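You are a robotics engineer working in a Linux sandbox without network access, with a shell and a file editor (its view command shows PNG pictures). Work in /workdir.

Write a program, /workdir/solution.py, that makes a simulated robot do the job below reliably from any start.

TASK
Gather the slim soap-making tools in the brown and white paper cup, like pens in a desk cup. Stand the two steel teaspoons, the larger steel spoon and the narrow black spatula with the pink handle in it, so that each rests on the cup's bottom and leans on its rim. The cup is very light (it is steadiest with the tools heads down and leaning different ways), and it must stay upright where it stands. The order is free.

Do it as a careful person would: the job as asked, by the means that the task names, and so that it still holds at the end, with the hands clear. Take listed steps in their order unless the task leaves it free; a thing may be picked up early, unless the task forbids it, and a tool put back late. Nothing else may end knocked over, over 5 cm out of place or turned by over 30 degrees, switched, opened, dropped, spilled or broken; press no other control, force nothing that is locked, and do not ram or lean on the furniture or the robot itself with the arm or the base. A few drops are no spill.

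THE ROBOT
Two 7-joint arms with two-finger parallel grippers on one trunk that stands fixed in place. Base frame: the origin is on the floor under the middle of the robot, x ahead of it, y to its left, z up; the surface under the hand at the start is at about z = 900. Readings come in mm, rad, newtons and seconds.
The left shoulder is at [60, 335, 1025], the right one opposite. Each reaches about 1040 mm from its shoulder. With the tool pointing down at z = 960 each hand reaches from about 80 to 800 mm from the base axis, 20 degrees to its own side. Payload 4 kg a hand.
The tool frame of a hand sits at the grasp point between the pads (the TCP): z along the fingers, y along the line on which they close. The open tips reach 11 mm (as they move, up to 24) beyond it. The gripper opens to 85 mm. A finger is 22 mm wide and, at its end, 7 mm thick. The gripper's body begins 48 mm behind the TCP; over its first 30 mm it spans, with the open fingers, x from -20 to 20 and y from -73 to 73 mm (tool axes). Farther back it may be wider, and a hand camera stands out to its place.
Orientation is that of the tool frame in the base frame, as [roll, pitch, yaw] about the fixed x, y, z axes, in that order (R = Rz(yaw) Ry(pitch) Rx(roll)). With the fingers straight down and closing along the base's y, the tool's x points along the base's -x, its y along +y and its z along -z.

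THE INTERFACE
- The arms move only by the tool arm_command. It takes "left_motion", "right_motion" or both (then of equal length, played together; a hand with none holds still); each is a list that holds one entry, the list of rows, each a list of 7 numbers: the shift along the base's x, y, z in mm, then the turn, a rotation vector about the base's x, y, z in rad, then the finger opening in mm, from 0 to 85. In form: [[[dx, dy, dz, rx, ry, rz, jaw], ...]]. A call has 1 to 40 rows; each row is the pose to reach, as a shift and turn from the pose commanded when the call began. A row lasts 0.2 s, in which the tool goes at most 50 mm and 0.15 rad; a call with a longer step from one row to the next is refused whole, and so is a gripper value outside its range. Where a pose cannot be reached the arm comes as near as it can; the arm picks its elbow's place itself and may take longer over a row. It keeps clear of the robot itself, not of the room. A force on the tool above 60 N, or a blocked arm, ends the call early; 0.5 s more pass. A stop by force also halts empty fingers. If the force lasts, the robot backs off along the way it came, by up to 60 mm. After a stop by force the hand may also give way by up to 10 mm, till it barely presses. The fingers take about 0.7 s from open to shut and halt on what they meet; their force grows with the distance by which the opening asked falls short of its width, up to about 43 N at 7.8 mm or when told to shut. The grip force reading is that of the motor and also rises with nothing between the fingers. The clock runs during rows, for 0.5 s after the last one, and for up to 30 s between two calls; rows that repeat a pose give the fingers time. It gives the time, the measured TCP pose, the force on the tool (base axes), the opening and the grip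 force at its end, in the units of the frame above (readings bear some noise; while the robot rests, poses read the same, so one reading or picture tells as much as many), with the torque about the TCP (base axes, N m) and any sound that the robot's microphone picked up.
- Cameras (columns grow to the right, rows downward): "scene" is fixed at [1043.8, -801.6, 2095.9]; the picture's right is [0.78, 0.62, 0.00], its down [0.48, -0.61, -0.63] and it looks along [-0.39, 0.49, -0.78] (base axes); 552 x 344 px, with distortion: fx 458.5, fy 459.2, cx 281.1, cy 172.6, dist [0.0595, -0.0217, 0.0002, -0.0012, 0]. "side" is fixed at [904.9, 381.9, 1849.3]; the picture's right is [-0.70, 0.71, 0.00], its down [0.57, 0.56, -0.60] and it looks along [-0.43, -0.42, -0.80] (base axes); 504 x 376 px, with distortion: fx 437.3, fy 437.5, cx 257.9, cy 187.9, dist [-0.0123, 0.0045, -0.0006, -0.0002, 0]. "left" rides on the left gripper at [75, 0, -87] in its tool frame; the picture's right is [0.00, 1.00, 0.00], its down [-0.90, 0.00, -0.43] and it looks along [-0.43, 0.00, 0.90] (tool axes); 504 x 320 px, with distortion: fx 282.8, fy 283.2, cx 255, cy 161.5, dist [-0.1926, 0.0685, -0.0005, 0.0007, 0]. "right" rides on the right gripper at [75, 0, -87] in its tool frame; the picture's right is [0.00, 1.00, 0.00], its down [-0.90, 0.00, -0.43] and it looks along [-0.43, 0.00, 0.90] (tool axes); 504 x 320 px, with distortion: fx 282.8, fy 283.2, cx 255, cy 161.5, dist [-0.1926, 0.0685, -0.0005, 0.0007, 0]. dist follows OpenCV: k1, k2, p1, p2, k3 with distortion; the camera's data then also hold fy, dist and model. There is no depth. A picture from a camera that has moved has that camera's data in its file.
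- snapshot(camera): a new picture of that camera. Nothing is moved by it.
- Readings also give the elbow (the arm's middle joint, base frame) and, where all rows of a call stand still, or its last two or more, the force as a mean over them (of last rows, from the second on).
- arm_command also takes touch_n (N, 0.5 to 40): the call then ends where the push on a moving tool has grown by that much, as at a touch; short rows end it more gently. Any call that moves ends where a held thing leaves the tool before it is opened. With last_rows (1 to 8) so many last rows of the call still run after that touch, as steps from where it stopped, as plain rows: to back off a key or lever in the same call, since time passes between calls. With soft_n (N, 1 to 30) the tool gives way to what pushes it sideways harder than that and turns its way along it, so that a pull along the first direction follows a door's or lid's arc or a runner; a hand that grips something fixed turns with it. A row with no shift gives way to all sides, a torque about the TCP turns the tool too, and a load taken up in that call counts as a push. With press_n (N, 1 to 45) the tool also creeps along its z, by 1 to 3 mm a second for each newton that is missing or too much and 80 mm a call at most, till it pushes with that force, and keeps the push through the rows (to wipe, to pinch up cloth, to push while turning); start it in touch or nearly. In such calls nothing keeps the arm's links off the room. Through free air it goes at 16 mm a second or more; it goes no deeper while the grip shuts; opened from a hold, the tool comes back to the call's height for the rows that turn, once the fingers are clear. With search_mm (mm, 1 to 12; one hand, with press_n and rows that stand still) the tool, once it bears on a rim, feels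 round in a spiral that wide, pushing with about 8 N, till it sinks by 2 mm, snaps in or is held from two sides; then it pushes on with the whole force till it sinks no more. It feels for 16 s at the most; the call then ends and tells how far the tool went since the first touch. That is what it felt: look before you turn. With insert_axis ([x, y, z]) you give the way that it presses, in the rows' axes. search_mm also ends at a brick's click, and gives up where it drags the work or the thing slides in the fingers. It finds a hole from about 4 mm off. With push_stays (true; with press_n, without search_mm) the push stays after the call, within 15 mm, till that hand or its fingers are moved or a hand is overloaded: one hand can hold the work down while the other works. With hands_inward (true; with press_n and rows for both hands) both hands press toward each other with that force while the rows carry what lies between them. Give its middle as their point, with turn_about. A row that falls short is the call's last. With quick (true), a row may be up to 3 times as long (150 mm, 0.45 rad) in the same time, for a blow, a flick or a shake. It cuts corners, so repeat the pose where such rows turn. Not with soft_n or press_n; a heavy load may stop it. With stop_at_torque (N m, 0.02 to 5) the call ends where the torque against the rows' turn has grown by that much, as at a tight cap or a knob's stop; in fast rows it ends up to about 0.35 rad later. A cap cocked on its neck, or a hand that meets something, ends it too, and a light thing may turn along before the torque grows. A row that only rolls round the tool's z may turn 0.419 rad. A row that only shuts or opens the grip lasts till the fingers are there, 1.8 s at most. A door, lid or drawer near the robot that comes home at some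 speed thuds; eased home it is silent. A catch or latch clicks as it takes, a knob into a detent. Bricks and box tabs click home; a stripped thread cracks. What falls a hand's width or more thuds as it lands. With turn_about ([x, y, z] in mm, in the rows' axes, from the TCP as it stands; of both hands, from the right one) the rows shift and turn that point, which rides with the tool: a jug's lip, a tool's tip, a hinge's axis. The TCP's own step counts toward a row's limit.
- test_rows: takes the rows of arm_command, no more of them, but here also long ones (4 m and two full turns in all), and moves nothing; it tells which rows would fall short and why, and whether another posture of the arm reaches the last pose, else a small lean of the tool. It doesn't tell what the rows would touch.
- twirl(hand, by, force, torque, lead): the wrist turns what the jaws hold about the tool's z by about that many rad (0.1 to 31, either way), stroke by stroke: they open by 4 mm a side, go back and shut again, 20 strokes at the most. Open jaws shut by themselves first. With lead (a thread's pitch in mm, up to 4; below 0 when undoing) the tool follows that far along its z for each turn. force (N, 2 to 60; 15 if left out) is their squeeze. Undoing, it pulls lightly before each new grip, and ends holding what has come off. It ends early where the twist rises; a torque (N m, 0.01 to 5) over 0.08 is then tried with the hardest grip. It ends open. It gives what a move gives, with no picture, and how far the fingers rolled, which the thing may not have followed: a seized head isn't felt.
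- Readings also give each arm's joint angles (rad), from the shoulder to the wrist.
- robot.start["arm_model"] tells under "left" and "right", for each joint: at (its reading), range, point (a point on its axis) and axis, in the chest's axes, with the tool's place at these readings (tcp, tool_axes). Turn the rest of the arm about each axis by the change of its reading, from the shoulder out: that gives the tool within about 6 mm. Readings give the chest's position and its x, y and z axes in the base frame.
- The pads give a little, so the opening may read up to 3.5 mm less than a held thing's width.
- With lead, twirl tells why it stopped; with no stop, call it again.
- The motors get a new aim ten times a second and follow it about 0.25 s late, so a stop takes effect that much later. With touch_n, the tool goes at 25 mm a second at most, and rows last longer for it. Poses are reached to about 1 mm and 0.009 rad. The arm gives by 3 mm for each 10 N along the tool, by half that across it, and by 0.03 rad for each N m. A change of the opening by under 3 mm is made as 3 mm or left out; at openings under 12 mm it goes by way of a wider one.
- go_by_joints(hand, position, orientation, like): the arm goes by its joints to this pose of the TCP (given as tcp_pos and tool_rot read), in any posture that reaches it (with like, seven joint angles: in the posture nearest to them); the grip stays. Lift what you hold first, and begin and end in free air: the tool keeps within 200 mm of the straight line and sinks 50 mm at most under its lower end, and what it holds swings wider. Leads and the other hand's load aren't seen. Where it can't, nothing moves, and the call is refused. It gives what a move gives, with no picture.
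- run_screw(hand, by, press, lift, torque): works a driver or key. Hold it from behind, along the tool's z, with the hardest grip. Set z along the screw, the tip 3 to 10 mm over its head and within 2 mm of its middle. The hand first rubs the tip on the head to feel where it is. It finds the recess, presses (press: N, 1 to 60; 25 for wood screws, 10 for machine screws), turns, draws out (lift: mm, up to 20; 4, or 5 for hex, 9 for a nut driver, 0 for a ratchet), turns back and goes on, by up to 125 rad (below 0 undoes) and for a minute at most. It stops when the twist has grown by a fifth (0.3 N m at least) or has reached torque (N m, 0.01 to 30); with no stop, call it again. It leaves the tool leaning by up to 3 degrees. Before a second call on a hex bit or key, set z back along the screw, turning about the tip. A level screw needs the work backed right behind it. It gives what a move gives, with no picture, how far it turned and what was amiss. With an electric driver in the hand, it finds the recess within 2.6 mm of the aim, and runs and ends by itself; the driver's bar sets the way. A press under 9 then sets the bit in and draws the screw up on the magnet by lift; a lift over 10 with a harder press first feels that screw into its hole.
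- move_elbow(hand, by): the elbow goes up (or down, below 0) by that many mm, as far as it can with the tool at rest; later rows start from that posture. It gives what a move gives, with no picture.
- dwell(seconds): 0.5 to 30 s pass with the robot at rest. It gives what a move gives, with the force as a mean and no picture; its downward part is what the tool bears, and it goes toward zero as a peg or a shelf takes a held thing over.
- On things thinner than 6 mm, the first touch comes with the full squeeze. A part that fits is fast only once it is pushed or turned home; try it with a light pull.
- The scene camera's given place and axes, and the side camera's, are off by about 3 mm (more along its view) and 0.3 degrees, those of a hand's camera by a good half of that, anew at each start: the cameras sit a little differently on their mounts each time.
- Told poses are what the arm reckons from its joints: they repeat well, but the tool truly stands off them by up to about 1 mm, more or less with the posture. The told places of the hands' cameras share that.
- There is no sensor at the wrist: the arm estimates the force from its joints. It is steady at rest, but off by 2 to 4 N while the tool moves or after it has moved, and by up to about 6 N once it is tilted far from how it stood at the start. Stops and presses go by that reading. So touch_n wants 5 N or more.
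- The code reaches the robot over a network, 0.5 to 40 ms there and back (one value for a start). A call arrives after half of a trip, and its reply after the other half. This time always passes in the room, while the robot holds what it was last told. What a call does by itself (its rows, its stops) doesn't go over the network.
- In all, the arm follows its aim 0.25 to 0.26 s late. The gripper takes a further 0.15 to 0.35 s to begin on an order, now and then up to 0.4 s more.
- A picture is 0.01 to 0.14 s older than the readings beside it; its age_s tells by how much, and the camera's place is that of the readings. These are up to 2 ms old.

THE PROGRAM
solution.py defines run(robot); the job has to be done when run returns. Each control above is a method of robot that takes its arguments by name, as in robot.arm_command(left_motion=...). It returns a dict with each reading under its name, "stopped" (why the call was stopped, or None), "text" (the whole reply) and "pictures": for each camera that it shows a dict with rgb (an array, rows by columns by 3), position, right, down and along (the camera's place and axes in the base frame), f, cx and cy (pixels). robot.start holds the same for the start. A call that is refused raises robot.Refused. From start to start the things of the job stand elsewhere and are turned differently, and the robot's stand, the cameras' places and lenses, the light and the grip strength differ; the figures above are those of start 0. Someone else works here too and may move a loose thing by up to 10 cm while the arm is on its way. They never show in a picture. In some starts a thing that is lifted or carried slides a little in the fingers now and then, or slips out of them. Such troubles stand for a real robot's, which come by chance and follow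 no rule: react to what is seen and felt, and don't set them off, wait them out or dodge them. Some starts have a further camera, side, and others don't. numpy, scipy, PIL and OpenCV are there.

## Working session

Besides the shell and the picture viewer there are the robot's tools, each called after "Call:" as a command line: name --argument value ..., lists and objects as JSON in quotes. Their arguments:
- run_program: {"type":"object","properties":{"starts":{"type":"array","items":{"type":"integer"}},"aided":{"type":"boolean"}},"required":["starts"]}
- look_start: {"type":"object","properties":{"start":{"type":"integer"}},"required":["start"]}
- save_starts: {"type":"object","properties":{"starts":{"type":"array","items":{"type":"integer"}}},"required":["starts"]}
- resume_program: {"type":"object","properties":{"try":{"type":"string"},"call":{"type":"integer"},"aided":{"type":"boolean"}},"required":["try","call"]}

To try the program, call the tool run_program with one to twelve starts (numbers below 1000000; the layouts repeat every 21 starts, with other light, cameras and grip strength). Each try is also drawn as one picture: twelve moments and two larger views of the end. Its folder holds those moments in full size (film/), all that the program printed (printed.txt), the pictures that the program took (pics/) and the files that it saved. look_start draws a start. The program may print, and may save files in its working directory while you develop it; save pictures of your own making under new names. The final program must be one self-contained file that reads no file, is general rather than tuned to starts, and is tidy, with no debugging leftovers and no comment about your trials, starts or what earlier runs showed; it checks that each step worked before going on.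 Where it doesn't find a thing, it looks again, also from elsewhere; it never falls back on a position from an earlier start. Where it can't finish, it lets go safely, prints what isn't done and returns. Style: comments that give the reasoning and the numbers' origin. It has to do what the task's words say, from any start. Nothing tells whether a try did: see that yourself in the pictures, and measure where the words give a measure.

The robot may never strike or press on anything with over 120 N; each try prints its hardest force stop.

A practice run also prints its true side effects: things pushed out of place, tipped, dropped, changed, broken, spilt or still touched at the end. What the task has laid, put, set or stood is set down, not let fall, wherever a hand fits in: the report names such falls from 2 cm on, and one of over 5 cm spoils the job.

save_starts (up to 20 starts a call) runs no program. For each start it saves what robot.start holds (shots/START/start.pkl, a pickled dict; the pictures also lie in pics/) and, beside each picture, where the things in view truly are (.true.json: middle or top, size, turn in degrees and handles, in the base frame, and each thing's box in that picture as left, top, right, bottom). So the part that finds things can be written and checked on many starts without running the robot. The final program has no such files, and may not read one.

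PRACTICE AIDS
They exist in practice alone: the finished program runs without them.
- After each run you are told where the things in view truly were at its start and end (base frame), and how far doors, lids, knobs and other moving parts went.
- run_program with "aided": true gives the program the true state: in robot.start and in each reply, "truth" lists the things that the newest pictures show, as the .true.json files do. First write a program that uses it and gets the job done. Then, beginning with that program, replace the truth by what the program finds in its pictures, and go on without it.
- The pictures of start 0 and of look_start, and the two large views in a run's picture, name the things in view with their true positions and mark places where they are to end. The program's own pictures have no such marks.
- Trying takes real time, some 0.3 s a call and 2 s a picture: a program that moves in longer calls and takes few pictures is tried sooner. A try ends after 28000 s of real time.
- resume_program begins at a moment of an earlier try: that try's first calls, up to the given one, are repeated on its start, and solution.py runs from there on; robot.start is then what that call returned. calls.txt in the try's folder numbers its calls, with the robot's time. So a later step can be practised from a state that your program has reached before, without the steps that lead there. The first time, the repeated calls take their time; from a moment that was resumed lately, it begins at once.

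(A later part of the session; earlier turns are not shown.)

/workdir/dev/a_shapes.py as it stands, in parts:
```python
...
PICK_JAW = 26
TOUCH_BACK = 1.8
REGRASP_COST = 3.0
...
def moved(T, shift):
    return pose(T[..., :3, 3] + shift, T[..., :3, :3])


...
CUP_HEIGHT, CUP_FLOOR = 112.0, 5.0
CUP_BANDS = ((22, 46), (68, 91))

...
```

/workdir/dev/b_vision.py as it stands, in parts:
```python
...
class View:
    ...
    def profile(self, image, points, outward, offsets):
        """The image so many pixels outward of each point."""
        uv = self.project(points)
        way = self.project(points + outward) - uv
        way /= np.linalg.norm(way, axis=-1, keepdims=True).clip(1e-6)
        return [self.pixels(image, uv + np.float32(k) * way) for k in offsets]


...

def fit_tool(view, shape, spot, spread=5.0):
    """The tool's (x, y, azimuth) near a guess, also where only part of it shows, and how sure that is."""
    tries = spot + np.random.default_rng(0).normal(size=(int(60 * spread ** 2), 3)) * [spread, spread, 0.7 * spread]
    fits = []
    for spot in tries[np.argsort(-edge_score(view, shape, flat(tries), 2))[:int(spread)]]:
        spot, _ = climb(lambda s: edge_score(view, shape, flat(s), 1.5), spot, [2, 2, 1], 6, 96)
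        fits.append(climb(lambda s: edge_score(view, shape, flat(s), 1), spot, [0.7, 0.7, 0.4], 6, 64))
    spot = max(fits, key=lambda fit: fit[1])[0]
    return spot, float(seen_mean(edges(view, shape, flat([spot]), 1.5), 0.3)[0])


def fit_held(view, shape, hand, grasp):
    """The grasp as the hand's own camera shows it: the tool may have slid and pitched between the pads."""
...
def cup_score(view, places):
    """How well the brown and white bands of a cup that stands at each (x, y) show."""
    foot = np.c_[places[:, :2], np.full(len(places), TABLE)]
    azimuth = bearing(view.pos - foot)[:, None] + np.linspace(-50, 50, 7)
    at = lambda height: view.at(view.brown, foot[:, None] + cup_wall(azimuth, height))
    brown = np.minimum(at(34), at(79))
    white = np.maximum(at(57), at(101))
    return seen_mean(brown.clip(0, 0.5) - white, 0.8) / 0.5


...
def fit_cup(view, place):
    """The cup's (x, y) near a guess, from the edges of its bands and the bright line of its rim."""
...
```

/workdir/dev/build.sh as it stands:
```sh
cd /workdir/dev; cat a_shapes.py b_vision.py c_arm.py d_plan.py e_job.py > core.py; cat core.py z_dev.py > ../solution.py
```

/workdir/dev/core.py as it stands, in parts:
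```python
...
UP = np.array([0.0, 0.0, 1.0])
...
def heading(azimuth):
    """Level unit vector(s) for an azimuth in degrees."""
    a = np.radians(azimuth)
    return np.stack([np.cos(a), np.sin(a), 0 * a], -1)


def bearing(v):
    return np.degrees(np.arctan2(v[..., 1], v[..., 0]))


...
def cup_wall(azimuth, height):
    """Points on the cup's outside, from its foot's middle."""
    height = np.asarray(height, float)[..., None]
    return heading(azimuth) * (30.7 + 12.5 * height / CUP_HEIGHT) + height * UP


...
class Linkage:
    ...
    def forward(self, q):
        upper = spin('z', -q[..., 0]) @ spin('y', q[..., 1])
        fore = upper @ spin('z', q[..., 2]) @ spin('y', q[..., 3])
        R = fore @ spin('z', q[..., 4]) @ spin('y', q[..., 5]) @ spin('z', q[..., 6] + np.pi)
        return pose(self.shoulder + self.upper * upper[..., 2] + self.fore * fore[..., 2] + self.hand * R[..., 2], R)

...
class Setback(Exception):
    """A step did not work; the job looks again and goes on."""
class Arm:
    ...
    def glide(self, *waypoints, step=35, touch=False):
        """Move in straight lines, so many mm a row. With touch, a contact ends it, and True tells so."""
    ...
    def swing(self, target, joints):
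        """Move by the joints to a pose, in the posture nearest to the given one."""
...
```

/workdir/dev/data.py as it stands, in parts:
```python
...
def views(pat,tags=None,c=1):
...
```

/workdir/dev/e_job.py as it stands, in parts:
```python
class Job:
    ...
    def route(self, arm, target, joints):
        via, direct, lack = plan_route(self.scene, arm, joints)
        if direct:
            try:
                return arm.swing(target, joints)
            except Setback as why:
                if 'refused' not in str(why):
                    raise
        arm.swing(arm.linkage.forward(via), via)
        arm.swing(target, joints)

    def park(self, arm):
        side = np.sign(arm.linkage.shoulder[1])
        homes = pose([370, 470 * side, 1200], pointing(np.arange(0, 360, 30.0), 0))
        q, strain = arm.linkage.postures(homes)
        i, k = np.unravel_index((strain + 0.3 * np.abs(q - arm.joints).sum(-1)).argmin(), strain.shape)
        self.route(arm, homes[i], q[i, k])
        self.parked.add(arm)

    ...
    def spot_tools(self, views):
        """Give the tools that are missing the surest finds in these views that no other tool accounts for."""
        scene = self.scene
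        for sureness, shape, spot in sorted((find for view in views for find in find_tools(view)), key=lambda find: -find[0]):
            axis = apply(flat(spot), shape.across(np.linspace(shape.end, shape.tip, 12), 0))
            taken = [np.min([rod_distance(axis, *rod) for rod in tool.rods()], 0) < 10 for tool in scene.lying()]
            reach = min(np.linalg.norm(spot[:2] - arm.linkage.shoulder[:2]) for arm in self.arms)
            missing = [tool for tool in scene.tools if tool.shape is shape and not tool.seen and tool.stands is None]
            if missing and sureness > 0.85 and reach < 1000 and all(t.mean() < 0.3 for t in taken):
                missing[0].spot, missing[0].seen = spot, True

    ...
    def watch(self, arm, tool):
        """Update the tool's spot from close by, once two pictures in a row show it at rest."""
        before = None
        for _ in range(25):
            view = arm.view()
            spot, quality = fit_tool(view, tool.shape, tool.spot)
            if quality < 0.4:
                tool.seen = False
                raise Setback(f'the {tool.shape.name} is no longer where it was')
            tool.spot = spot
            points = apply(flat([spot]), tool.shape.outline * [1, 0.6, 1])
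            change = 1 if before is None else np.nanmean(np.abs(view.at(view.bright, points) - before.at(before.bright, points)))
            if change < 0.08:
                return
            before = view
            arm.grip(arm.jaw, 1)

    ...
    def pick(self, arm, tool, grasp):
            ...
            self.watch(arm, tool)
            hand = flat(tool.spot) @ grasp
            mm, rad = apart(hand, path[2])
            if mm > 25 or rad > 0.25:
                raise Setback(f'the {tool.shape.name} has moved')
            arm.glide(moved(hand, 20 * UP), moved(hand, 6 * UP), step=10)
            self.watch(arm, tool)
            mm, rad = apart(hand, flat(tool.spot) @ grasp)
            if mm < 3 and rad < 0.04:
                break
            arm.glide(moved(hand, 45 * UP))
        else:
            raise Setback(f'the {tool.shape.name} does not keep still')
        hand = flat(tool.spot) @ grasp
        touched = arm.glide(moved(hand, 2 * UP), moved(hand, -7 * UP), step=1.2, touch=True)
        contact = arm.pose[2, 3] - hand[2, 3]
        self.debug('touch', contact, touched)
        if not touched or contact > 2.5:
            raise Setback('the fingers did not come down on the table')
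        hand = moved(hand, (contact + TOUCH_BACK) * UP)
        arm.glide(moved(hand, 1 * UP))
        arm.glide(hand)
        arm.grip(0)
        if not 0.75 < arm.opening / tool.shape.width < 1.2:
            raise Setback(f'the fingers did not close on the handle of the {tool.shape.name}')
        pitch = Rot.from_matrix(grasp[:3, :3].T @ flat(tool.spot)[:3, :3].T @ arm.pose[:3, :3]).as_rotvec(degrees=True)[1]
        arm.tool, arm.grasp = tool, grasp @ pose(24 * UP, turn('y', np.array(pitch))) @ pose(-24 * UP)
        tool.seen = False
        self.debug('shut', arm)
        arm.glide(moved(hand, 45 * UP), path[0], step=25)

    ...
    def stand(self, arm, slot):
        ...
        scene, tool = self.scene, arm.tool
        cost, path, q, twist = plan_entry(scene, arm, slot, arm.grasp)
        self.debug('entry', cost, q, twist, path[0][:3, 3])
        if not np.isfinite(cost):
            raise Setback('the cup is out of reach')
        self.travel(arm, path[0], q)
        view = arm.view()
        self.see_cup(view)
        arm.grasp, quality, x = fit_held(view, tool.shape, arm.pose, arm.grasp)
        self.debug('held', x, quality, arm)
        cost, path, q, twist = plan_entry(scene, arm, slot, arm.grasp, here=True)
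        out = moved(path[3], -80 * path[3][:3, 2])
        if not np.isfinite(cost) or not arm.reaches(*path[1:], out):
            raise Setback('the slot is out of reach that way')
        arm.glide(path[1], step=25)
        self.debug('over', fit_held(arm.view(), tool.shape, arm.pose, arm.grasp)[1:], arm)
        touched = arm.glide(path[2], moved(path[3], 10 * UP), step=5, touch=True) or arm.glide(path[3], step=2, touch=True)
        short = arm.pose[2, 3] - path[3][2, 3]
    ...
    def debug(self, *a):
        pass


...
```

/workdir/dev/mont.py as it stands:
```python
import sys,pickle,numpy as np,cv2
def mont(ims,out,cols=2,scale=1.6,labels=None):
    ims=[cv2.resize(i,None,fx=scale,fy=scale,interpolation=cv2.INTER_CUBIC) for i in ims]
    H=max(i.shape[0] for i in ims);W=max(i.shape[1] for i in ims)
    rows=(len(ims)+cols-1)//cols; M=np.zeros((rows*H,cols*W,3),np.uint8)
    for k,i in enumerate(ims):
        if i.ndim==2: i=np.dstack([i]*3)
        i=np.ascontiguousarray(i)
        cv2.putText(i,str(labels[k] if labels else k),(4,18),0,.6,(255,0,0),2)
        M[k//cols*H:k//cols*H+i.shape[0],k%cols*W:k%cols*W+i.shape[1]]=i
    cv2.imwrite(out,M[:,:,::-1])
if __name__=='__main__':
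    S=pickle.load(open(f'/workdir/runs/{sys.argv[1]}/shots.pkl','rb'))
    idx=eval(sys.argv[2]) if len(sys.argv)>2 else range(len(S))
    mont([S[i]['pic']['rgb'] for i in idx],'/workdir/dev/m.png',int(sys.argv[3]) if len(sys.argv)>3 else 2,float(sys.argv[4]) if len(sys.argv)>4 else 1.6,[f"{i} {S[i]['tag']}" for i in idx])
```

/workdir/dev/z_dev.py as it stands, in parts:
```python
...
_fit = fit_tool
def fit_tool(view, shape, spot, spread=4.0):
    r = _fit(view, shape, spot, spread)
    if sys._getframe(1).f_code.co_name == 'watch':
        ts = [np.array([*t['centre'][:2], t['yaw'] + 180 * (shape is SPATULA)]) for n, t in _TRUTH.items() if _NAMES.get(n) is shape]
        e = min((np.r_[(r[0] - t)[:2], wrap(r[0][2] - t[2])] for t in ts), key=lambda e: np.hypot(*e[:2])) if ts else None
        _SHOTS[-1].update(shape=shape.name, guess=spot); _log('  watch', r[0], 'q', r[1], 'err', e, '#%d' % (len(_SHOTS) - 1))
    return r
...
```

View /workdir/dev/m.png

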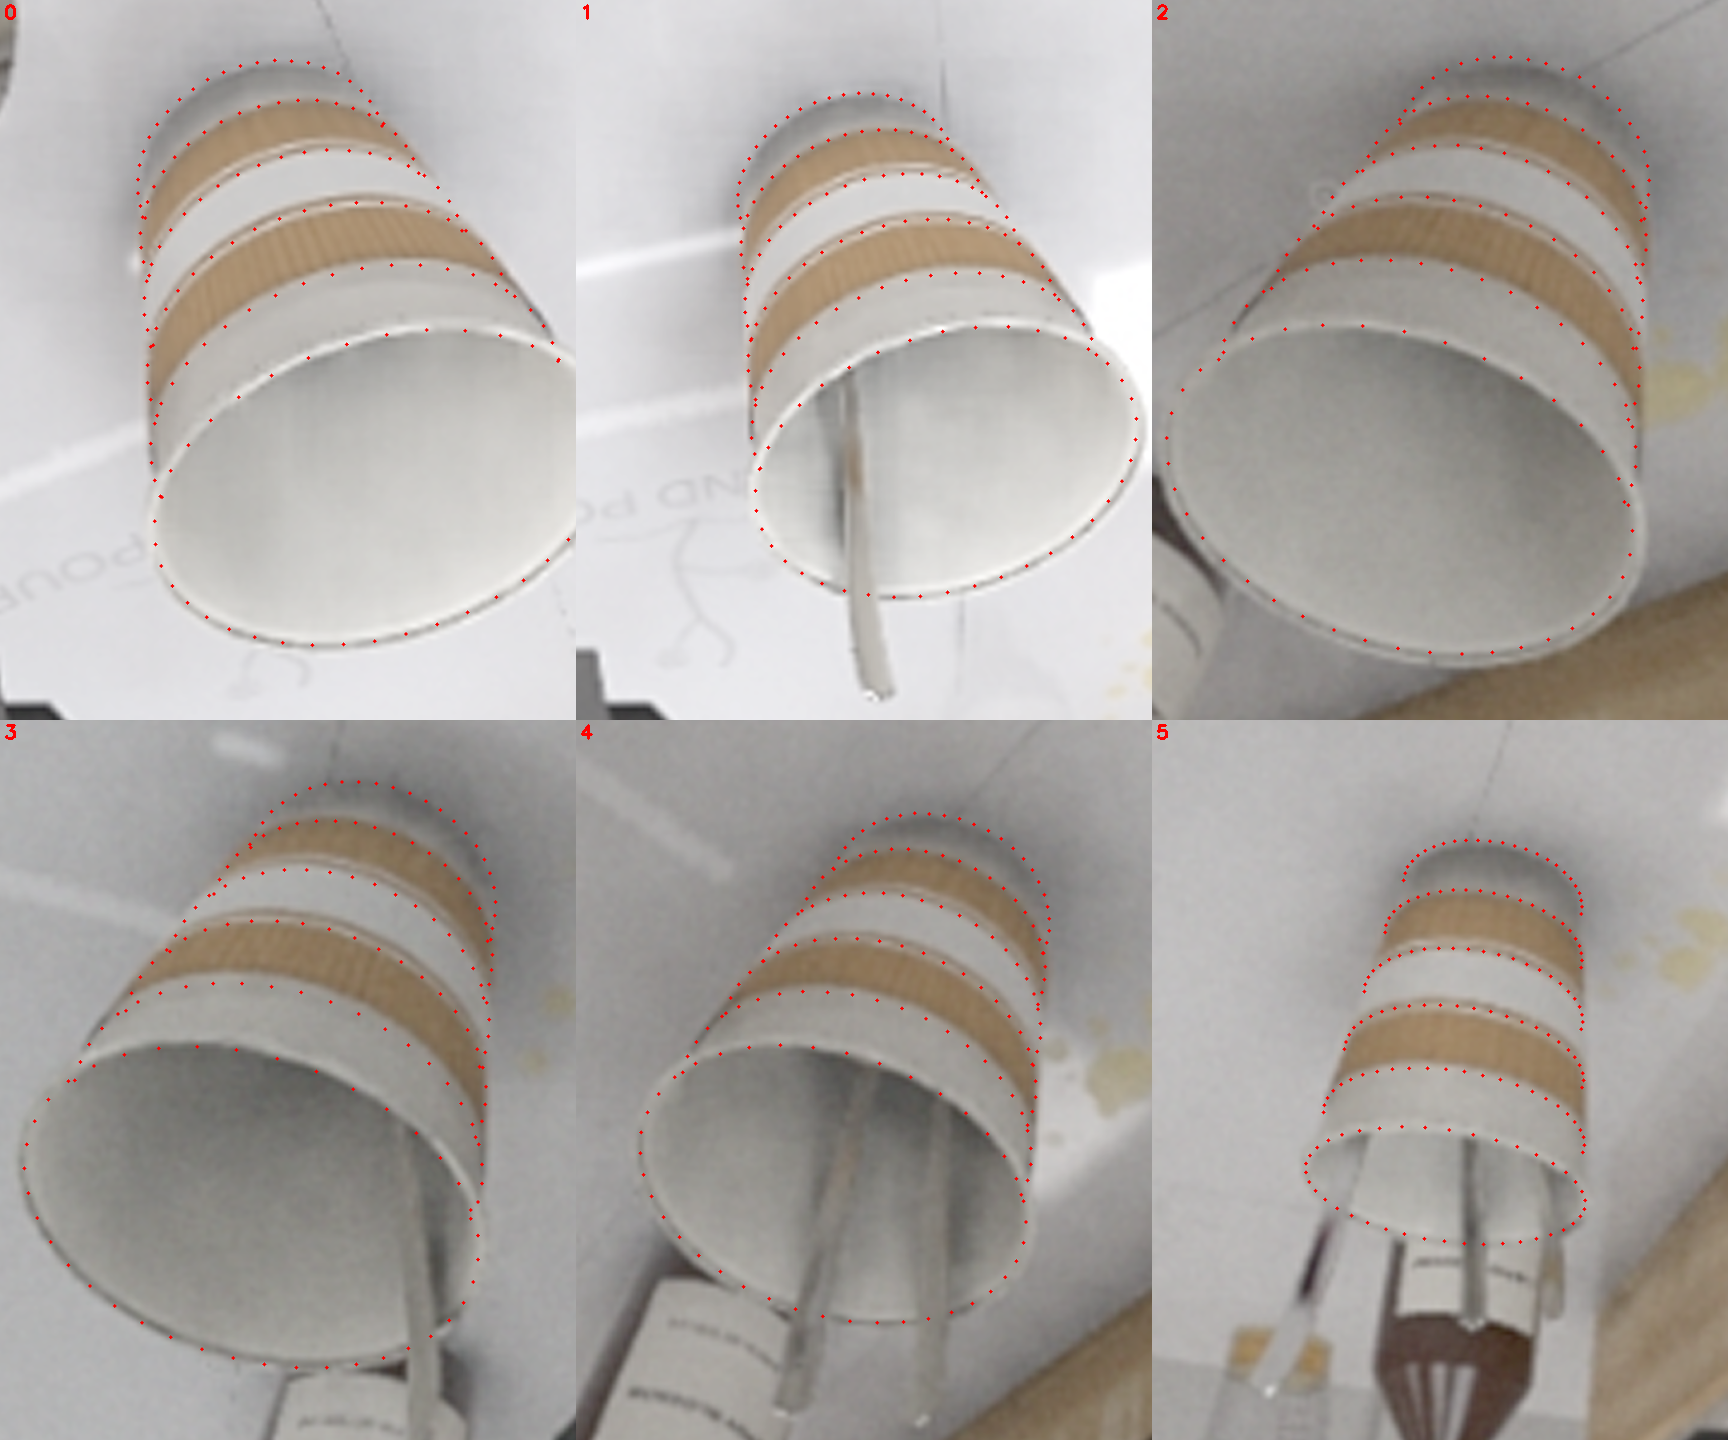

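```bash
cd /workdir/dev; cat > t18.py <<'E'
from data import *
import sys
O=[]
for pat in sys.argv[1:]:
 for run,i,s,sh,v in views(pat,['held','stand']):
    t=[t for t in sh['truth'] or [] if t['name']=='used paper cup']
    if not t: continue
    t=t[0]; foot=np.r_[t['centre'][:2],900]; f=bearing(v.pos-foot)
    if cup_score(v,foot[None,:2])[0]<.5: continue
    o=[]
    for h0,way in ((22,-1),(46,1),(68,-1),(91,1)):
        H=h0+np.arange(-6,6,.25)
        P=foot+cup_wall(f+np.linspace(-55,55,15)[None],H[:,None]); a,b=v.profile(v.brown,P,way*UP,(-1,1))
        o.append(H[np.nanmean(a-b,1).argmax()])
    e=fit_cup(v,foot[:2]+[2,1])[0]-foot[:2]; d=heading(f)
    O.append(o+[e@d[:2],np.cross(d,np.r_[e,0])[2]])
O=np.array(O); print(len(O),'edges, err toward camera, sideways',O.mean(0),O.std(0))
E
python t18.py '012*'
```

```text
12 edges, err toward camera, sideways [22.83 40.92 69.9  87.77  2.58 -0.48] [1.03 0.48 0.72 0.62 0.59 0.65]
```

```bash
cd /workdir/dev; sed -i 's/CUP_BANDS = ((22, 46), (68, 91))/CUP_BANDS = ((23, 41), (70, 88))/' a_shapes.py; sed -i 's/np.minimum(at(34), at(79))/np.minimum(at(32), at(79))/; s/np.maximum(at(57), at(101))/np.maximum(at(55.5), at(101))/' b_vision.py; sh build.sh; python t18.py '012*'
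python - <<'E'
s=open('/workdir/dev/e_job.py').read()
s=s.replace("sureness > 0.85","sureness > 1.25")
s=s.replace("quality < 0.4:","quality < 0.46:")
s=s.replace("if mm < 3 and rad < 0.04:","if mm < 5.5 and rad < 0.07:")
s=s.replace("""        arm.glide(moved(hand, 1 * UP))
""","")
s=s.replace("""        arm.grasp, quality, x = fit_held(view, tool.shape, arm.pose, arm.grasp)
""","""        _, quality, x = fit_held(view, tool.shape, arm.pose, arm.grasp)
""")
s=s.replace("""            raise Setback(f'the fingers did not close""","""            self.debug('missed', arm.opening)
            raise Setback(f'the fingers did not close""")
i=s.index("        if direct:\n");j=s.index("    def park")
s=s[:i]+'''        for a, b in [(arm.joints, joints)] if direct else [(arm.joints, via), (via, joints)]:
            n = int(np.abs(b - a).max() / 1.8) + 1
            for q in np.linspace(a, b, n + 1)[1:]:
                arm.swing(target if np.allclose(q, joints) else arm.linkage.forward(q), q)

'''+s[j:]
open('/workdir/dev/e_job.py','w').write(s)
s=open('/workdir/dev/a_shapes.py').read()
s=s.replace("TOUCH_BACK = 1.8","TOUCH_BACK = 0.7")
open('/workdir/dev/a_shapes.py','w').write(s)
s=open('/workdir/dev/z_dev.py').read()
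s=s.replace("def fit_tool(view, shape, spot, spread=4.0):","def fit_tool(view, shape, spot, spread=5.0):")
open('/workdir/dev/z_dev.py','w').write(s)
E
sh build.sh
cat > /workdir/dev/lg.sh <<'E'
# condensed log
for r in "$@"; do echo "== $r"; grep -v -e '  watch' -e 'force on the tool changed' -e ' released' -e 'route via.*lack 0.0' -e ' layout' -e ' touch -' -e ' entry ' -e ' cup \[.*err' /workdir/runs/$r/log.txt | sed -e 's/ q \[[^]]*\]//' -e 's/true-est(tool axes)/E/' -e 's/np.float64//g' -e 's/  */ /g' | awk '/ down /{print;getline;print;getline;next} / after /{getline;print;next} {print}' | cut -c1-190; done
E
```

```text
12 edges, err toward camera, sideways [22.83 40.92 69.9  87.77  0.75 -0.27] [1.03 0.48 0.72 0.62 0.45 0.84]
```

Call:
run_program --starts '[3,7,14,0]' --aided true

```text
start 3: the program ran to its end; ended at 452 s after 330 calls; force stops 0; side effects: none; picture: runs/013_start3/film.png
truly, at the start (base frame, mm): mica spoon middle [669.0, -6.0, 907.0], turned -7.0 degrees; used cup top [886.0, 0.0, 905.0], turned -123.0 degrees; teaspoon middle [629.0, 86.0, 907.0], turned -16.0 degrees; spoon middle [606.0, -186.0, 909.0], turned -173.0 degrees; silicone spatula middle [610.0, -323.0, 904.0], turned 149.0 degrees; used paper cup middle [886.0, 0.0, 956.0], turned -123.0 degrees
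truly, at the end (base frame, mm): mica spoon middle [912.0, 0.0, 972.0], turned 149.0 degrees; used cup top [886.0, 0.0, 905.0], turned -123.0 degrees; teaspoon middle [910.0, -15.0, 973.0], turned -172.0 degrees; spoon middle [631.0, -101.0, 909.0], turned -90.0 degrees; silicone spatula middle [873.0, -32.0, 1020.0], turned -118.0 degrees; used paper cup middle [886.0, 0.0, 956.0], turned -123.0 degrees; nozzle cap middle [754.0, -582.0, 1061.0], turned -70.0 degrees
truly, parts that move: digital scale tare button slides from 0 (shut) to 2 (open) mm: -0 at the start, -0 to -0 on the way, -0 at the end; timer dial turns from 0 (shut) to 355 (open) degrees: 0 at the start, 0 to 0 on the way, 0 at the end
the larger spoon slipped out of the fingers
the larger spoon slipped out of the fingers
the larger spoon slipped out of the fingers
the left arm refused a move: it found no way there; nothing moved
the left arm refused a move: it found no way there; nothing moved
the left arm refused a move: it found no way there; nothing moved
the larger spoon slipped out of the fingers
the larger spoon slipped out of the fingers
the left arm refused a move: it found no way there; nothing moved

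start 7: the program ran to its end; ended at 654 s after 419 calls; force stops 0; side effects: used cup tipped; used cup was pushed out of place; picture: runs/013_start7/film.png
truly, at the start (base frame, mm): mica spoon middle [387.0, 193.0, 907.0], turned -160.0 degrees; used cup top [750.0, -26.0, 905.0], turned 177.0 degrees; teaspoon middle [641.0, 115.0, 907.0], turned -51.0 degrees; spoon middle [522.0, -41.0, 909.0], turned 40.0 degrees; silicone spatula middle [414.0, -420.0, 904.0], turned -128.0 degrees; used paper cup middle [750.0, -26.0, 956.0], turned 177.0 degrees
truly, at the end (base frame, mm): mica spoon middle [513.0, -275.0, 914.0], turned 101.0 degrees; used cup top [477.0, -185.0, 930.0], turned -141.0 degrees; teaspoon middle [499.0, -270.0, 911.0], turned 106.0 degrees; spoon middle [491.0, -288.0, 909.0], turned 105.0 degrees; silicone spatula middle [484.0, -400.0, 909.0], turned -94.0 degrees; used paper cup middle [486.0, -235.0, 936.0], turned -141.0 degrees; nozzle cap middle [654.0, -632.0, 1061.0], turned -70.0 degrees; titanium dioxide bottle middle [654.0, -632.0, 975.0], turned -70.0 degrees; digital scale tare button middle [644.0, 380.0, 919.0], slid to -0.0 (shut 0.0, open 2.0)
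truly, parts that move: digital scale tare button slides from 0 (shut) to 2 (open) mm: -0 at the start, -0 to -0 on the way, -0 at the end; timer dial turns from 0 (shut) to 355 (open) degrees: 0 at the start, 0 to 0 on the way, 0 at the end
the right arm fell short of a pose
the spatula is no longer where it was
no spatula is to be seen
no spatula is to be seen
no spatula is to be seen
no spatula is to be seen
no spatula is to be seen
no spatula is to be seen
no spatula is to be seen
no spatula is to be seen

start 14: the program ran to its end; ended at 275 s after 167 calls; force stops 0; side effects: none; picture: runs/013_start14/film.png
truly, at the start (base frame, mm): mica spoon middle [509.0, 224.0, 907.0], turned 83.0 degrees; used cup top [791.0, 127.0, 905.0], turned -161.0 degrees; teaspoon middle [399.0, 178.0, 907.0], turned 107.0 degrees; spoon middle [389.0, -125.0, 909.0], turned -96.0 degrees; silicone spatula middle [655.0, -173.0, 904.0], turned -136.0 degrees; used paper cup middle [791.0, 127.0, 956.0], turned -161.0 degrees
truly, at the end (base frame, mm): mica spoon middle [826.0, 117.0, 974.0], turned 142.0 degrees; used cup top [798.0, 125.0, 905.0], turned -164.0 degrees; teaspoon middle [816.0, 146.0, 973.0], turned -159.0 degrees; spoon middle [769.0, 112.0, 998.0], turned 18.0 degrees; silicone spatula middle [798.0, 89.0, 1018.0], turned -88.0 degrees; used paper cup middle [798.0, 125.0, 956.0], turned -164.0 degrees; nozzle cap middle [654.0, -582.0, 1061.0], turned -70.0 degrees; titanium dioxide bottle middle [654.0, -582.0, 975.0], turned -70.0 degrees; digital scale tare button middle [644.0, 430.0, 919.0], slid to -0.0 (shut 0.0, open 2.0)
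truly, parts that move: digital scale tare button slides from 0 (shut) to 2 (open) mm: -0 at the start, -0 to -0 on the way, -0 at the end; timer dial turns from 0 (shut) to 355 (open) degrees: 0 at the start, 0 to 0 on the way, 0 at the end
the larger spoon slipped out of the fingers

start 0: the program ran to its end; ended at 663 s after 419 calls; force stops 0; side effects: spoon on the floor; spoon was dropped, not set down; picture: runs/013_start0/film.png
truly, at the start (base frame, mm): mica spoon middle [499.0, 267.0, 907.0], turned 177.0 degrees; teaspoon middle [585.0, 158.0, 907.0], turned 9.0 degrees; spoon middle [559.0, -403.0, 909.0], turned 58.0 degrees; silicone spatula middle [848.0, -112.0, 904.0], turned 54.0 degrees; used paper cup middle [483.0, 6.0, 956.0], turned 163.0 degrees
truly, at the end (base frame, mm): mica spoon middle [215.0, -23.0, 40.0], turned 135.0 degrees; teaspoon middle [506.0, -12.0, 974.0], turned 158.0 degrees; spoon middle [453.0, 18.0, 999.0], turned -35.0 degrees; silicone spatula middle [466.0, -26.0, 1020.0], turned -110.0 degrees; used paper cup middle [483.0, 6.0, 956.0], turned 164.0 degrees; nozzle cap middle [704.0, -632.0, 1061.0], turned -70.0 degrees; titanium dioxide bottle middle [704.0, -632.0, 975.0], turned -70.0 degrees
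truly, parts that move: digital scale tare button slides from 0 (shut) to 2 (open) mm: -0 at the start, -0 to -0 on the way, -0 at the end; timer dial turns from 0 (shut) to 355 (open) degrees: 0 at the start, 0 to 0 on the way, 0 at the end
the teaspoon slipped out of the fingers
no teaspoon is to be seen
no teaspoon is to be seen
no teaspoon is to be seen
no teaspoon is to be seen
no teaspoon is to be seen
no teaspoon is to be seen
no teaspoon is to be seen
no teaspoon is to be seen
no teaspoon is to be seen
```

```bash
cd /workdir; sh dev/lg.sh 013_start3 013_start14 | head -120
```

```text
== 013_start3
 46.8 survey cup [884.2 7.1] edge 420.0 [('tea', [669.0, -6.0, 354.0]), ('tea', [628.0, 85.0, 343.0]), ('lar', [606.0, -187.0, 187.0]), ('spa', [611.0, -324.0, 329.0])] #13
 46.8 fill teaspoon 0.21 left 26 else 0.16 0.16 #13
 78.2 shut left open 8.3 E [-0.6 0.5 -0.8] tilt -0.13 #19
 88.8 held [1.4 0.2 0.1 1.5 0.2] 0.63 left open 8.3 E [ 0.5 -0.3 -0.8] tilt -0.27 #20
 91.2 over (0.5968707852338527, array([1. , 0.3, 1. , 2. , 0. ])) left open 8.3 E [ 1. -0.8 -0.2] tilt 0.28 #21
 98.5 down False 0.69 [898.8 -21.5 977.3] left open 8.3 E [ 1. -0.5 0.5] tilt -0.5 
 cup [886.0, 0.0] tilt 0 | teas r24 az-57 z72 foot2 t87 #21
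 cup [886.0, 0.0] tilt 0 | teas r29 az-44 z68 foot-3 t81 #22
 103.9 fill teaspoon 0.47 right 26 else 0.4 0.26 #22
 121.7 shut right open 8.3 E [0.8 0.3 1.4] tilt -0.29 #28
 135.1 held [ 0.6 0.3 -0.4 1.4 -0.4] 0.55 right open 8.3 E [-0.1 -0.1 1.1] tilt 0.07 #29
 137.2 over (0.5155236821698086, array([ 0.1, -0.8, -1. , 0.8, 0.5])) right open 8.3 E [-0.6 0.7 -0.2] tilt 0.48 #30
 144.3 down False 0.12 [902.2 5.2 976.6] right open 8.3 E [-1.3 0.7 0. ] tilt -0.19 
 cup [886.0, 0.0] tilt 0 | mica r17 az17 z73 foot2 t83 | teas r29 az-44 z68 foot-3 t81 #30
 cup [886.0, 0.0] tilt 0 | mica r24 az-2 z67 foot-4 t76 | teas r28 az-32 z68 foot-4 t82 #31
 149.5 fill larger spoon inf left 38 else 0.12 0.4 #31
 149.5 regrasp 1.02 right 0.0 -49.0 [ 580. -100. -90.] #31
 169.8 shut right open 11.5 E [-0.5 -1.4 1.1] tilt -0.32 #36
 171.8 STOP arm_command stopped in row 8 (right hand): the held thing left the tool; the commanded pose is now the
 171.8 setback the larger spoon slipped out of the fingers #36
 175.6 fill larger spoon inf left 38 else 0.12 0.42 #37
 175.6 regrasp 1.04 right -15.0 -52.41 [ 630. -100. -90.] #37
 190.7 shut right open 11.2 E [-1.7 0.2 0.8] tilt 3.91 #43
 194.8 STOP go_by_joints stopped (right hand): the held thing left the tool; the commanded pose is now the measured
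 194.8 setback the larger spoon slipped out of the fingers #43
 198.7 fill larger spoon inf left 38 else 0.12 0.41 #44
 198.7 regrasp 0.98 right -15.0 -52.41 [ 630. -100. -90.] #44
 212.4 shut right open 10.9 E [-2. 1.8 0.6] tilt 16.8 #49
 213.5 STOP arm_command stopped in row 3 (right hand): the held thing left the tool; the commanded pose is now the
 213.5 setback the larger spoon slipped out of the fingers #49
 219.4 fill larger spoon inf left 38 else 0.12 0.35 #50
 219.4 regrasp 0.93 right -12.0 -43.77 [ 630. -100. -90.] #50
 240.9 shut right open 10.9 E [-1.6 2.2 1.1] tilt 16.63 #56
 254.2 fill larger spoon 0.27 left 38 else 0.12 0.13 #56
 280.1 shut left open 10.9 E [-0.6 -0.6 -0.8] tilt 14.93 #61
 282.3 REFUSED go_by_joints it found no way there; nothing moved
 282.3 setback the left arm refused a move: it found no way there; nothing moved #61
 291.5 fill larger spoon 0.13 left 38 else 0.12 0.17 #61
 300.6 touch 0.02 True #66
 302.7 shut left open 10.9 E [-1. -0.4 -1.1] tilt -0.3 #67
 304.7 REFUSED go_by_joints it found no way there; nothing moved
 304.7 setback the left arm refused a move: it found no way there; nothing moved #67
 314.0 fill larger spoon 0.13 left 38 else 0.12 0.17 #67
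 324.4 shut left open 11.2 E [-0.6 0.2 -1. ] tilt -0.02 #72
 326.4 REFUSED go_by_joints it found no way there; nothing moved
 326.4 setback the left arm refused a move: it found no way there; nothing moved #72
 328.9 STOP arm_command stopped in row 5 (left hand): the held thing left the tool; the commanded pose is now the 
 328.9 setback the larger spoon slipped out of the fingers #72
 342.9 fill larger spoon 0.18 left 38 else 0.12 0.19 #73
 356.3 touch 0.02 True #77
 358.6 shut left open 10.9 E [-1.5 0.1 -1.1] tilt -0.03 #78
 359.9 STOP arm_command stopped in row 4 (left hand): the held thing left the tool; the commanded pose is now the 
 359.9 setback the larger spoon slipped out of the fingers #78
 367.4 fill larger spoon 0.18 left 38 else 0.12 0.19 #79
 383.9 touch 0.02 True #85
 385.9 shut left open 11.2 E [ 1.1 0.2 -1.1] tilt 3.7 #86
 387.8 REFUSED go_by_joints it found no way there; nothing moved
 387.8 setback the left arm refused a move: it found no way there; nothing moved #86
 387.8 fill spatula 0.08 right 35 else 0.0 0.04 #86
 405.1 shut right open 14.4 E [3.1 1. 0.9] tilt -0.26 #91
 419.9 held [-3.4 -0.2 -1.2 -8.7 -0.1] 0.5 right open 14.4 E [-1.1 0.2 -3. ] tilt 4.08 #92
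 421.9 over (0.48386515996141866, array([-3.3, -0.2, -1. , -8.7, -0.1])) right open 14.4 E [-1.3 0.3 -3.2] tilt 3.41 #93
 429.0 down False 2.85 [ 878.9 -31.4 1022.1] right open 14.4 E [-1.8 -0.5 -3.7] tilt 3.84 
 cup [886.0, 0.0] tilt 0 | mica r26 az2 z67 foot-4 t78 | teas r28 az-32 z68 foot-4 t82 | sili r32 az-99 z122 foot5 t94 #93
 cup [886.0, 0.0] tilt 0 | mica r26 az0 z67 foot-4 t78 | teas r28 az-32 z68 foot-4 t82 | sili r35 az-112 z115 foot-1 t97 #94
 451.6 END real 503 cup [886.0, 0.0] tilt 0 | mica r26 az0 z67 foot-4 t78 | teas r28 az-32 z68 foot-4 t82 | sili r35 az-112 z115 foot-1 t97
== 013_start14
 46.2 survey cup [792.3 126.5] edge 325.0 [('tea', [400.0, 178.0, 108.0]), ('tea', [510.0, 225.0, 84.0]), ('lar', [389.0, -125.0, 264.0]), ('spa', [655.0, -173.0, 43.0])] #13
 46.2 fill teaspoon 0.62 right 26 else 0.52 0.06 #13
 78.6 shut right open 8.6 E [0.8 0.3 1. ] tilt -0.54 #18
 87.6 held [ 1.3 0.7 -0. 1.4 -0.2] 0.55 right open 8.6 E [ 0.2 -0.5 0.9] tilt -0.1 #19
 89.9 over (0.4939956590940564, array([ 2.7, -0.8, 0.8, 4.1, 0.5])) right open 8.6 E [-0.4 -0.4 1.2] tilt 0.72 #20
 97.3 down False 0.15 [813.2 124.9 977.3] right open 8.6 E [-0.5 -0.9 0.3] tilt 0.44 
 cup [791.0, 127.0] tilt 0 | mica r21 az-3 z73 foot3 t88 #20
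 cup [791.0, 127.0] tilt 0 | mica r29 az10 z68 foot-3 t81 #21
 102.7 fill teaspoon 0.2 right 26 else 0.15 0.08 #21
 119.5 shut right open 8.6 E [ 0.9 -0.1 0.4] tilt -0.08 #28
 135.1 held [0.9 0.4 0.6 0.5 0.3] 0.57 right open 8.6 E [-0.6 -0.3 -0.3] tilt 0.9 #29
 138.2 over (0.4241673141732784, array([0.5, 0.6, 0.4, 0.4, 0.1])) right open 8.6 E [-0.3 -0.5 -0.8] tilt 0.8 #30
 146.3 down False 0.16 [798. 143.5 976.6] right open 8.6 E [-0.2 -0.8 0. ] tilt 0.54 
 cup [791.0, 127.0] tilt 0 | mica r29 az10 z68 foot-3 t81 | teas r18 az68 z72 foot1 t84 #30
 cup [791.0, 127.0] tilt 0 | mica r29 az10 z68 foot-3 t81 | teas r26 az53 z68 foot-3 t78 #31
 151.7 fill larger spoon 0.09 left 38 else 0.0 0.06 #31
 169.9 shut left open 11.3 E [-0.2 -0.5 0.1] tilt -0.3 #36
 171.8 STOP arm_command stopped in row 7 (left hand): the held thing left the tool; the commanded pose is now the 
 171.8 setback the larger spoon slipped out of the fingers #36
 185.7 fill larger spoon 0.06 left 38 else 0.0 0.06 #37
 202.1 shut left open 10.9 E [-0.4 0.2 -0.6] tilt 3.84 #42
 208.7 held [ 2.5 0.3 -0.5 1.4 -0.1] 0.38 left open 10.9 E [ 0.1 0. -0.2] tilt 0.01 #43
 210.8 over (0.3449591196933347, array([ 2.7, 1. , -2.5, 0.7, -0.5])) left open 10.9 E [ 0.4 0.2 -0.4] tilt 0.0 #44
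 218.2 down False -0.45 [ 763.1 117.6 1001.3] left open 10.9 E [ 0.1 -0. -0.9] tilt 0.72 
 cup [791.0, 127.0] tilt 0 | mica r29 az10 z68 foot-3 t81 | teas r26 az53 z68 foot-3 t78 | spoo r28 az-162 z96 foot1 t101 #44
 cup [791.0, 127.0] tilt 0 | mica r29 az10 z68 foot-3 t81 | teas r26 az53 z68 foot-3 t78 | spoo r34 az-163 z94 foot-2 t102 #45
 223.6 fill spatula 0.21 right 29 else 0.15 0.17 #45
 240.8 shut right open 14.4 E [ 2.4 -0.2 0.2] tilt -0.08 #50
 253.6 held [ 0.3 -0.2 -0.8 -12.8 0.1] 0.49 right open 14.0 E [-5.4 -0.6 -5.4] tilt 5.61 #51
 257.4 over (0.4357825698693562, array([ 4. , -0.2, -0. , -11.6, -0. ])) right open 14.0 E [-8.1 -0.6 -4.9] tilt 5.16 #52
 265.6 down False 1.14 [ 812.2 100.9 1022.1] right open 14.0 E [-8. -0.8 -5.3] tilt 5.16 
 cup [798.0, 125.0] tilt 0 | mica r29 az-16 z69 foot-2 t83 | teas r28 az49 z68 foot-3 t78 | spoo r32 az-158 z94 foot-1 t102 | sili r28 az-51 z126 foot9 t95 #52
 cup [798.0, 125.0] tilt 0 | mica r29 az-16 z69 foot-2 t83 | teas r28 az49 z68 foot-3 t78 | spoo r32 az-156 z93 foot-1 t102 | sili r36 az-90 z113 foot-1 t105 #53
 275.1 END real 312 cup [798.0, 125.0] tilt 0 | mica r29 az-16 z69 foot-2 t83 | teas r28 az49 z68 foot-3 t78 | spoo r32 az-156 z93 foot-1 t102 | sili r36 az-90 z113 foot-1 t105
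```

```bash
cd /workdir; sh dev/lg.sh 013_start7 013_start0 | grep -v 'no .* is to be seen' | head -90
```

```text
== 013_start7
 45.1 survey cup [750.7 -24.1] edge 325.0 [('tea', [642.0, 117.0, 309.0]), ('tea', [387.0, 193.0, 201.0]), ('lar', [524.0, -40.0, 40.0]), ('spa', [414.0, -420.0, 52.0])] #13
 45.1 fill teaspoon 0.81 left 26 else 0.06 0.08 #13
 81.5 shut left open 8.5 E [-0.1 0.9 0.7] tilt -0.08 #19
 87.8 held [ 4.5 0.4 0.7 -2. -0.2] 0.59 left open 8.2 E [-3.5 0.2 -1.6] tilt 4.07 #20
 90.6 over (0.5184483896448269, array([ 4.8, 0.8, 0.4, -1. , -0.2])) left open 8.2 E [-3.5 0.3 -2. ] tilt 3.57 #21
 98.4 down False -0.55 [766.7 -9.7 977.3] left open 8.2 E [-3.4 0.1 -1.3] tilt 3.84 
 cup [752.0, -24.0] tilt 0 | mica r22 az43 z75 foot5 t91 #21
 cup [752.0, -24.0] tilt 0 | mica r30 az28 z68 foot-3 t81 #22
 103.9 fill teaspoon 11.5 left 38 else 0.0 7.94 #22
 103.9 regrasp 8.5 left 54.0 -50.95 [530. 100. 30.] #22
 122.4 shut left open 8.5 E [-0.3 0.9 0.9] tilt -0.12 #28
 147.6 fill teaspoon 0.03 left 32 else 0.0 0.07 #28
 161.4 shut left open 8.5 E [-0.3 0.1 0.6] tilt -0.03 #35
 178.7 held [ 2.4 0.5 -0.8 0. 0.1] 0.59 left open 8.2 E [-1.9 -0. 0.6] tilt 1.74 #36
 181.2 over (0.5750062127446558, array([ 2.5, 0.7, 1.4, 1.4, -0.1])) left open 8.2 E [-1.9 -0.2 -0.2] tilt 0.93 #37
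 188.5 down False 0.21 [769.1 -32.1 976.6] left open 8.2 E [-1.1 -0.1 0.1] tilt 1.4 
 cup [752.0, -24.0] tilt 0 | mica r30 az28 z68 foot-3 t81 | teas r19 az-25 z73 foot3 t85 #37
 cup [752.0, -24.0] tilt 0 | mica r29 az31 z68 foot-2 t81 | teas r28 az-15 z68 foot-3 t79 #38
 194.4 fill larger spoon 0.17 left 38 else 0.0 0.04 #38
 220.3 shut left open 11.2 E [-0.4 -0.4 0.5] tilt -0.25 #45
 235.9 held [ 3.6 -1. -2.7 -0.3 1.2] 0.44 left open 11.2 E [-0.9 0.3 -0.5] tilt 0.01 #46
 237.9 over (0.4063655925058727, array([ 3.5, 1.2, -0.5, 1.1, 0. ])) left open 11.2 E [-0.9 -0.7 -0.8] tilt -0.25 #47
 245.2 down False 0.11 [ 725.5 -33.6 1001.3] left open 11.2 E [-0.5 -0.6 -0. ] tilt -0.15 
 cup [752.0, -24.0] tilt 0 | mica r29 az31 z68 foot-2 t81 | teas r28 az-15 z68 foot-3 t79 | spoo r28 az-162 z97 foot1 t100 #47
 cup [752.0, -24.0] tilt 0 | mica r29 az31 z68 foot-2 t81 | teas r28 az-13 z68 foot-3 t79 | spoo r33 az-155 z93 foot-3 t102 #48
 250.5 fill spatula 0.09 right 35 else 0.0 0.04 #48
 271.4 shut right open 14.3 E [ 3.9 -0.7 0.1] tilt -0.17 #53
 280.1 held [ -6.4 0.1 -0.4 -10.3 0.1] 0.48 right open 14.3 E [ 1.6 -0.7 -3.2] tilt 4.71 #54
 282.9 over (0.4703489954767233, array([ -6.6, -0.2, -0.4, -10.4, 0.1])) right open 14.3 E [ 1.7 -0.2 -4.3] tilt 4.45 #55
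 290.2 setback the right arm fell short of a pose #55
 304.2 fill spatula 0.09 right 35 else 0.0 0.05 #55
 306.5 setback the spatula is no longer where it was #56
 654.0 END real 860 cup [486.0, -235.0] tilt 83 | mica r48 az-56 z9 foot-15 t61 | teas r37 az-70 z6 foot-20 t121 | spoo r53 az-85 z4 foot-25 t150
== 013_start0
 45.1 survey cup [479.3 7.7] edge 375.0 [('tea', [501.0, 267.0, 178.0]), ('tea', [586.0, 156.0, 8.0]), ('lar', [560.0, -405.0, 58.0]), ('spa', [850.0, -114.0, 234.0])] #13
 45.1 fill teaspoon 0.08 right 32 else 0.0 0.23 #13
 80.5 shut right open 8.4 E [-1. 0.8 -0.2] tilt -0.03 #19
 92.1 held [ 1.6 -0.3 0.8 1.9 -0.2] 0.58 right open 8.4 E [0.1 0.3 0.8] tilt 0.03 #20
 94.1 over (0.631230476817005, array([ 1.7, 0.1, 1.3, 2.2, -0.5])) right open 8.4 E [-0.5 0.6 -0. ] tilt 0.45 #21
 101.5 down False 0.17 [499.9 -9.1 977.3] right open 8.4 E [-0.5 0.4 0.7] tilt 0.5 
 cup [483.0, 6.0] tilt 0 | teas r22 az-43 z73 foot2 t88 #21
 cup [483.0, 6.0] tilt 0 | teas r29 az-38 z69 foot-2 t81 #22
 106.7 fill teaspoon 4.42 left 26 else 0.0 0.23 #22
 106.7 regrasp 0.76 left 0.0 -39.0 [530. 250. 90.] #22
 124.8 shut left open 8.7 E [-0.5 0.1 -0. ] tilt 3.79 #27
 129.1 STOP go_by_joints stopped (left hand): the held thing left the tool; the commanded pose is now the measured 
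 129.1 setback the teaspoon slipped out of the fingers #27
 525.8 fill larger spoon 0.08 right 38 else 0.0 0.04 #144
 543.1 shut right open 10.6 E [-0. 0.8 -0.4] tilt -0.07 #149
 550.4 held [ 2.1 1.8 0.8 1.5 -1.2] 0.46 right open 10.6 E [-0.4 0.6 -0.5] tilt 0.13 #150
 552.5 over (0.4538864413277932, array([ 1.9, 0.4, -1.4, 0.4, -0.2])) right open 10.6 E [-0.5 -0. -0.3] tilt -0.02 #151
 559.9 down False 0.75 [ 456.4 15.7 1001.3] right open 10.6 E [-0.1 0.3 0. ] tilt 0.23 
 cup [483.0, 6.0] tilt 0 | teas r29 az-38 z69 foot-2 t81 | spoo r28 az162 z97 foot1 t100 #151
 cup [483.0, 6.0] tilt 0 | teas r29 az-38 z69 foot-2 t81 | spoo r32 az158 z94 foot-2 t102 #152
 566.1 fill spatula inf left 35 else 0.0 0.97 #152
 566.1 regrasp 2.17 right -42.0 22.88 [ 630. -300. -90.] #152
 582.8 shut right open 12.5 E [2.4 0. 0. ] tilt 1.93 #157
 596.3 fill spatula 0.39 right 35 else 0.0 0.13 #157
 625.0 shut right open 14.1 E [0.6 0.6 0.1] tilt 0.64 #166
 642.4 held [-5.9 -0.1 -0.6 -6. -0.2] 0.5 right open 14.1 E [1.3 0.5 0.8] tilt -0.41 #167
 644.8 over (0.48758573286666346, array([-5.6, -0.1, -1.2, -6.4, -0.3])) right open 14.1 E [1.1 0.3 0.8] tilt 0.13 #168
 652.2 down False -0.41 [ 483.9 -24.7 1022.1] right open 14.1 E [1.6 0.7 0.5] tilt 0.08 
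 cup [483.0, 6.0] tilt 0 | teas r29 az-38 z69 foot-2 t81 | spoo r32 az158 z94 foot-2 t102 | sili r31 az-92 z115 foot-1 t90 #168
 cup [483.0, 6.0] tilt 0 | teas r29 az-38 z69 foot-2 t81 | spoo r32 az158 z94 foot-2 t102 | sili r36 az-118 z115 foot-1 t97 #169
 662.9 END real 785 cup [483.0, 6.0] tilt 0 | teas r29 az-38 z69 foot-2 t81 | spoo r32 az158 z94 foot-2 t102 | sili r36 az-118 z115 foot-1 t97
```

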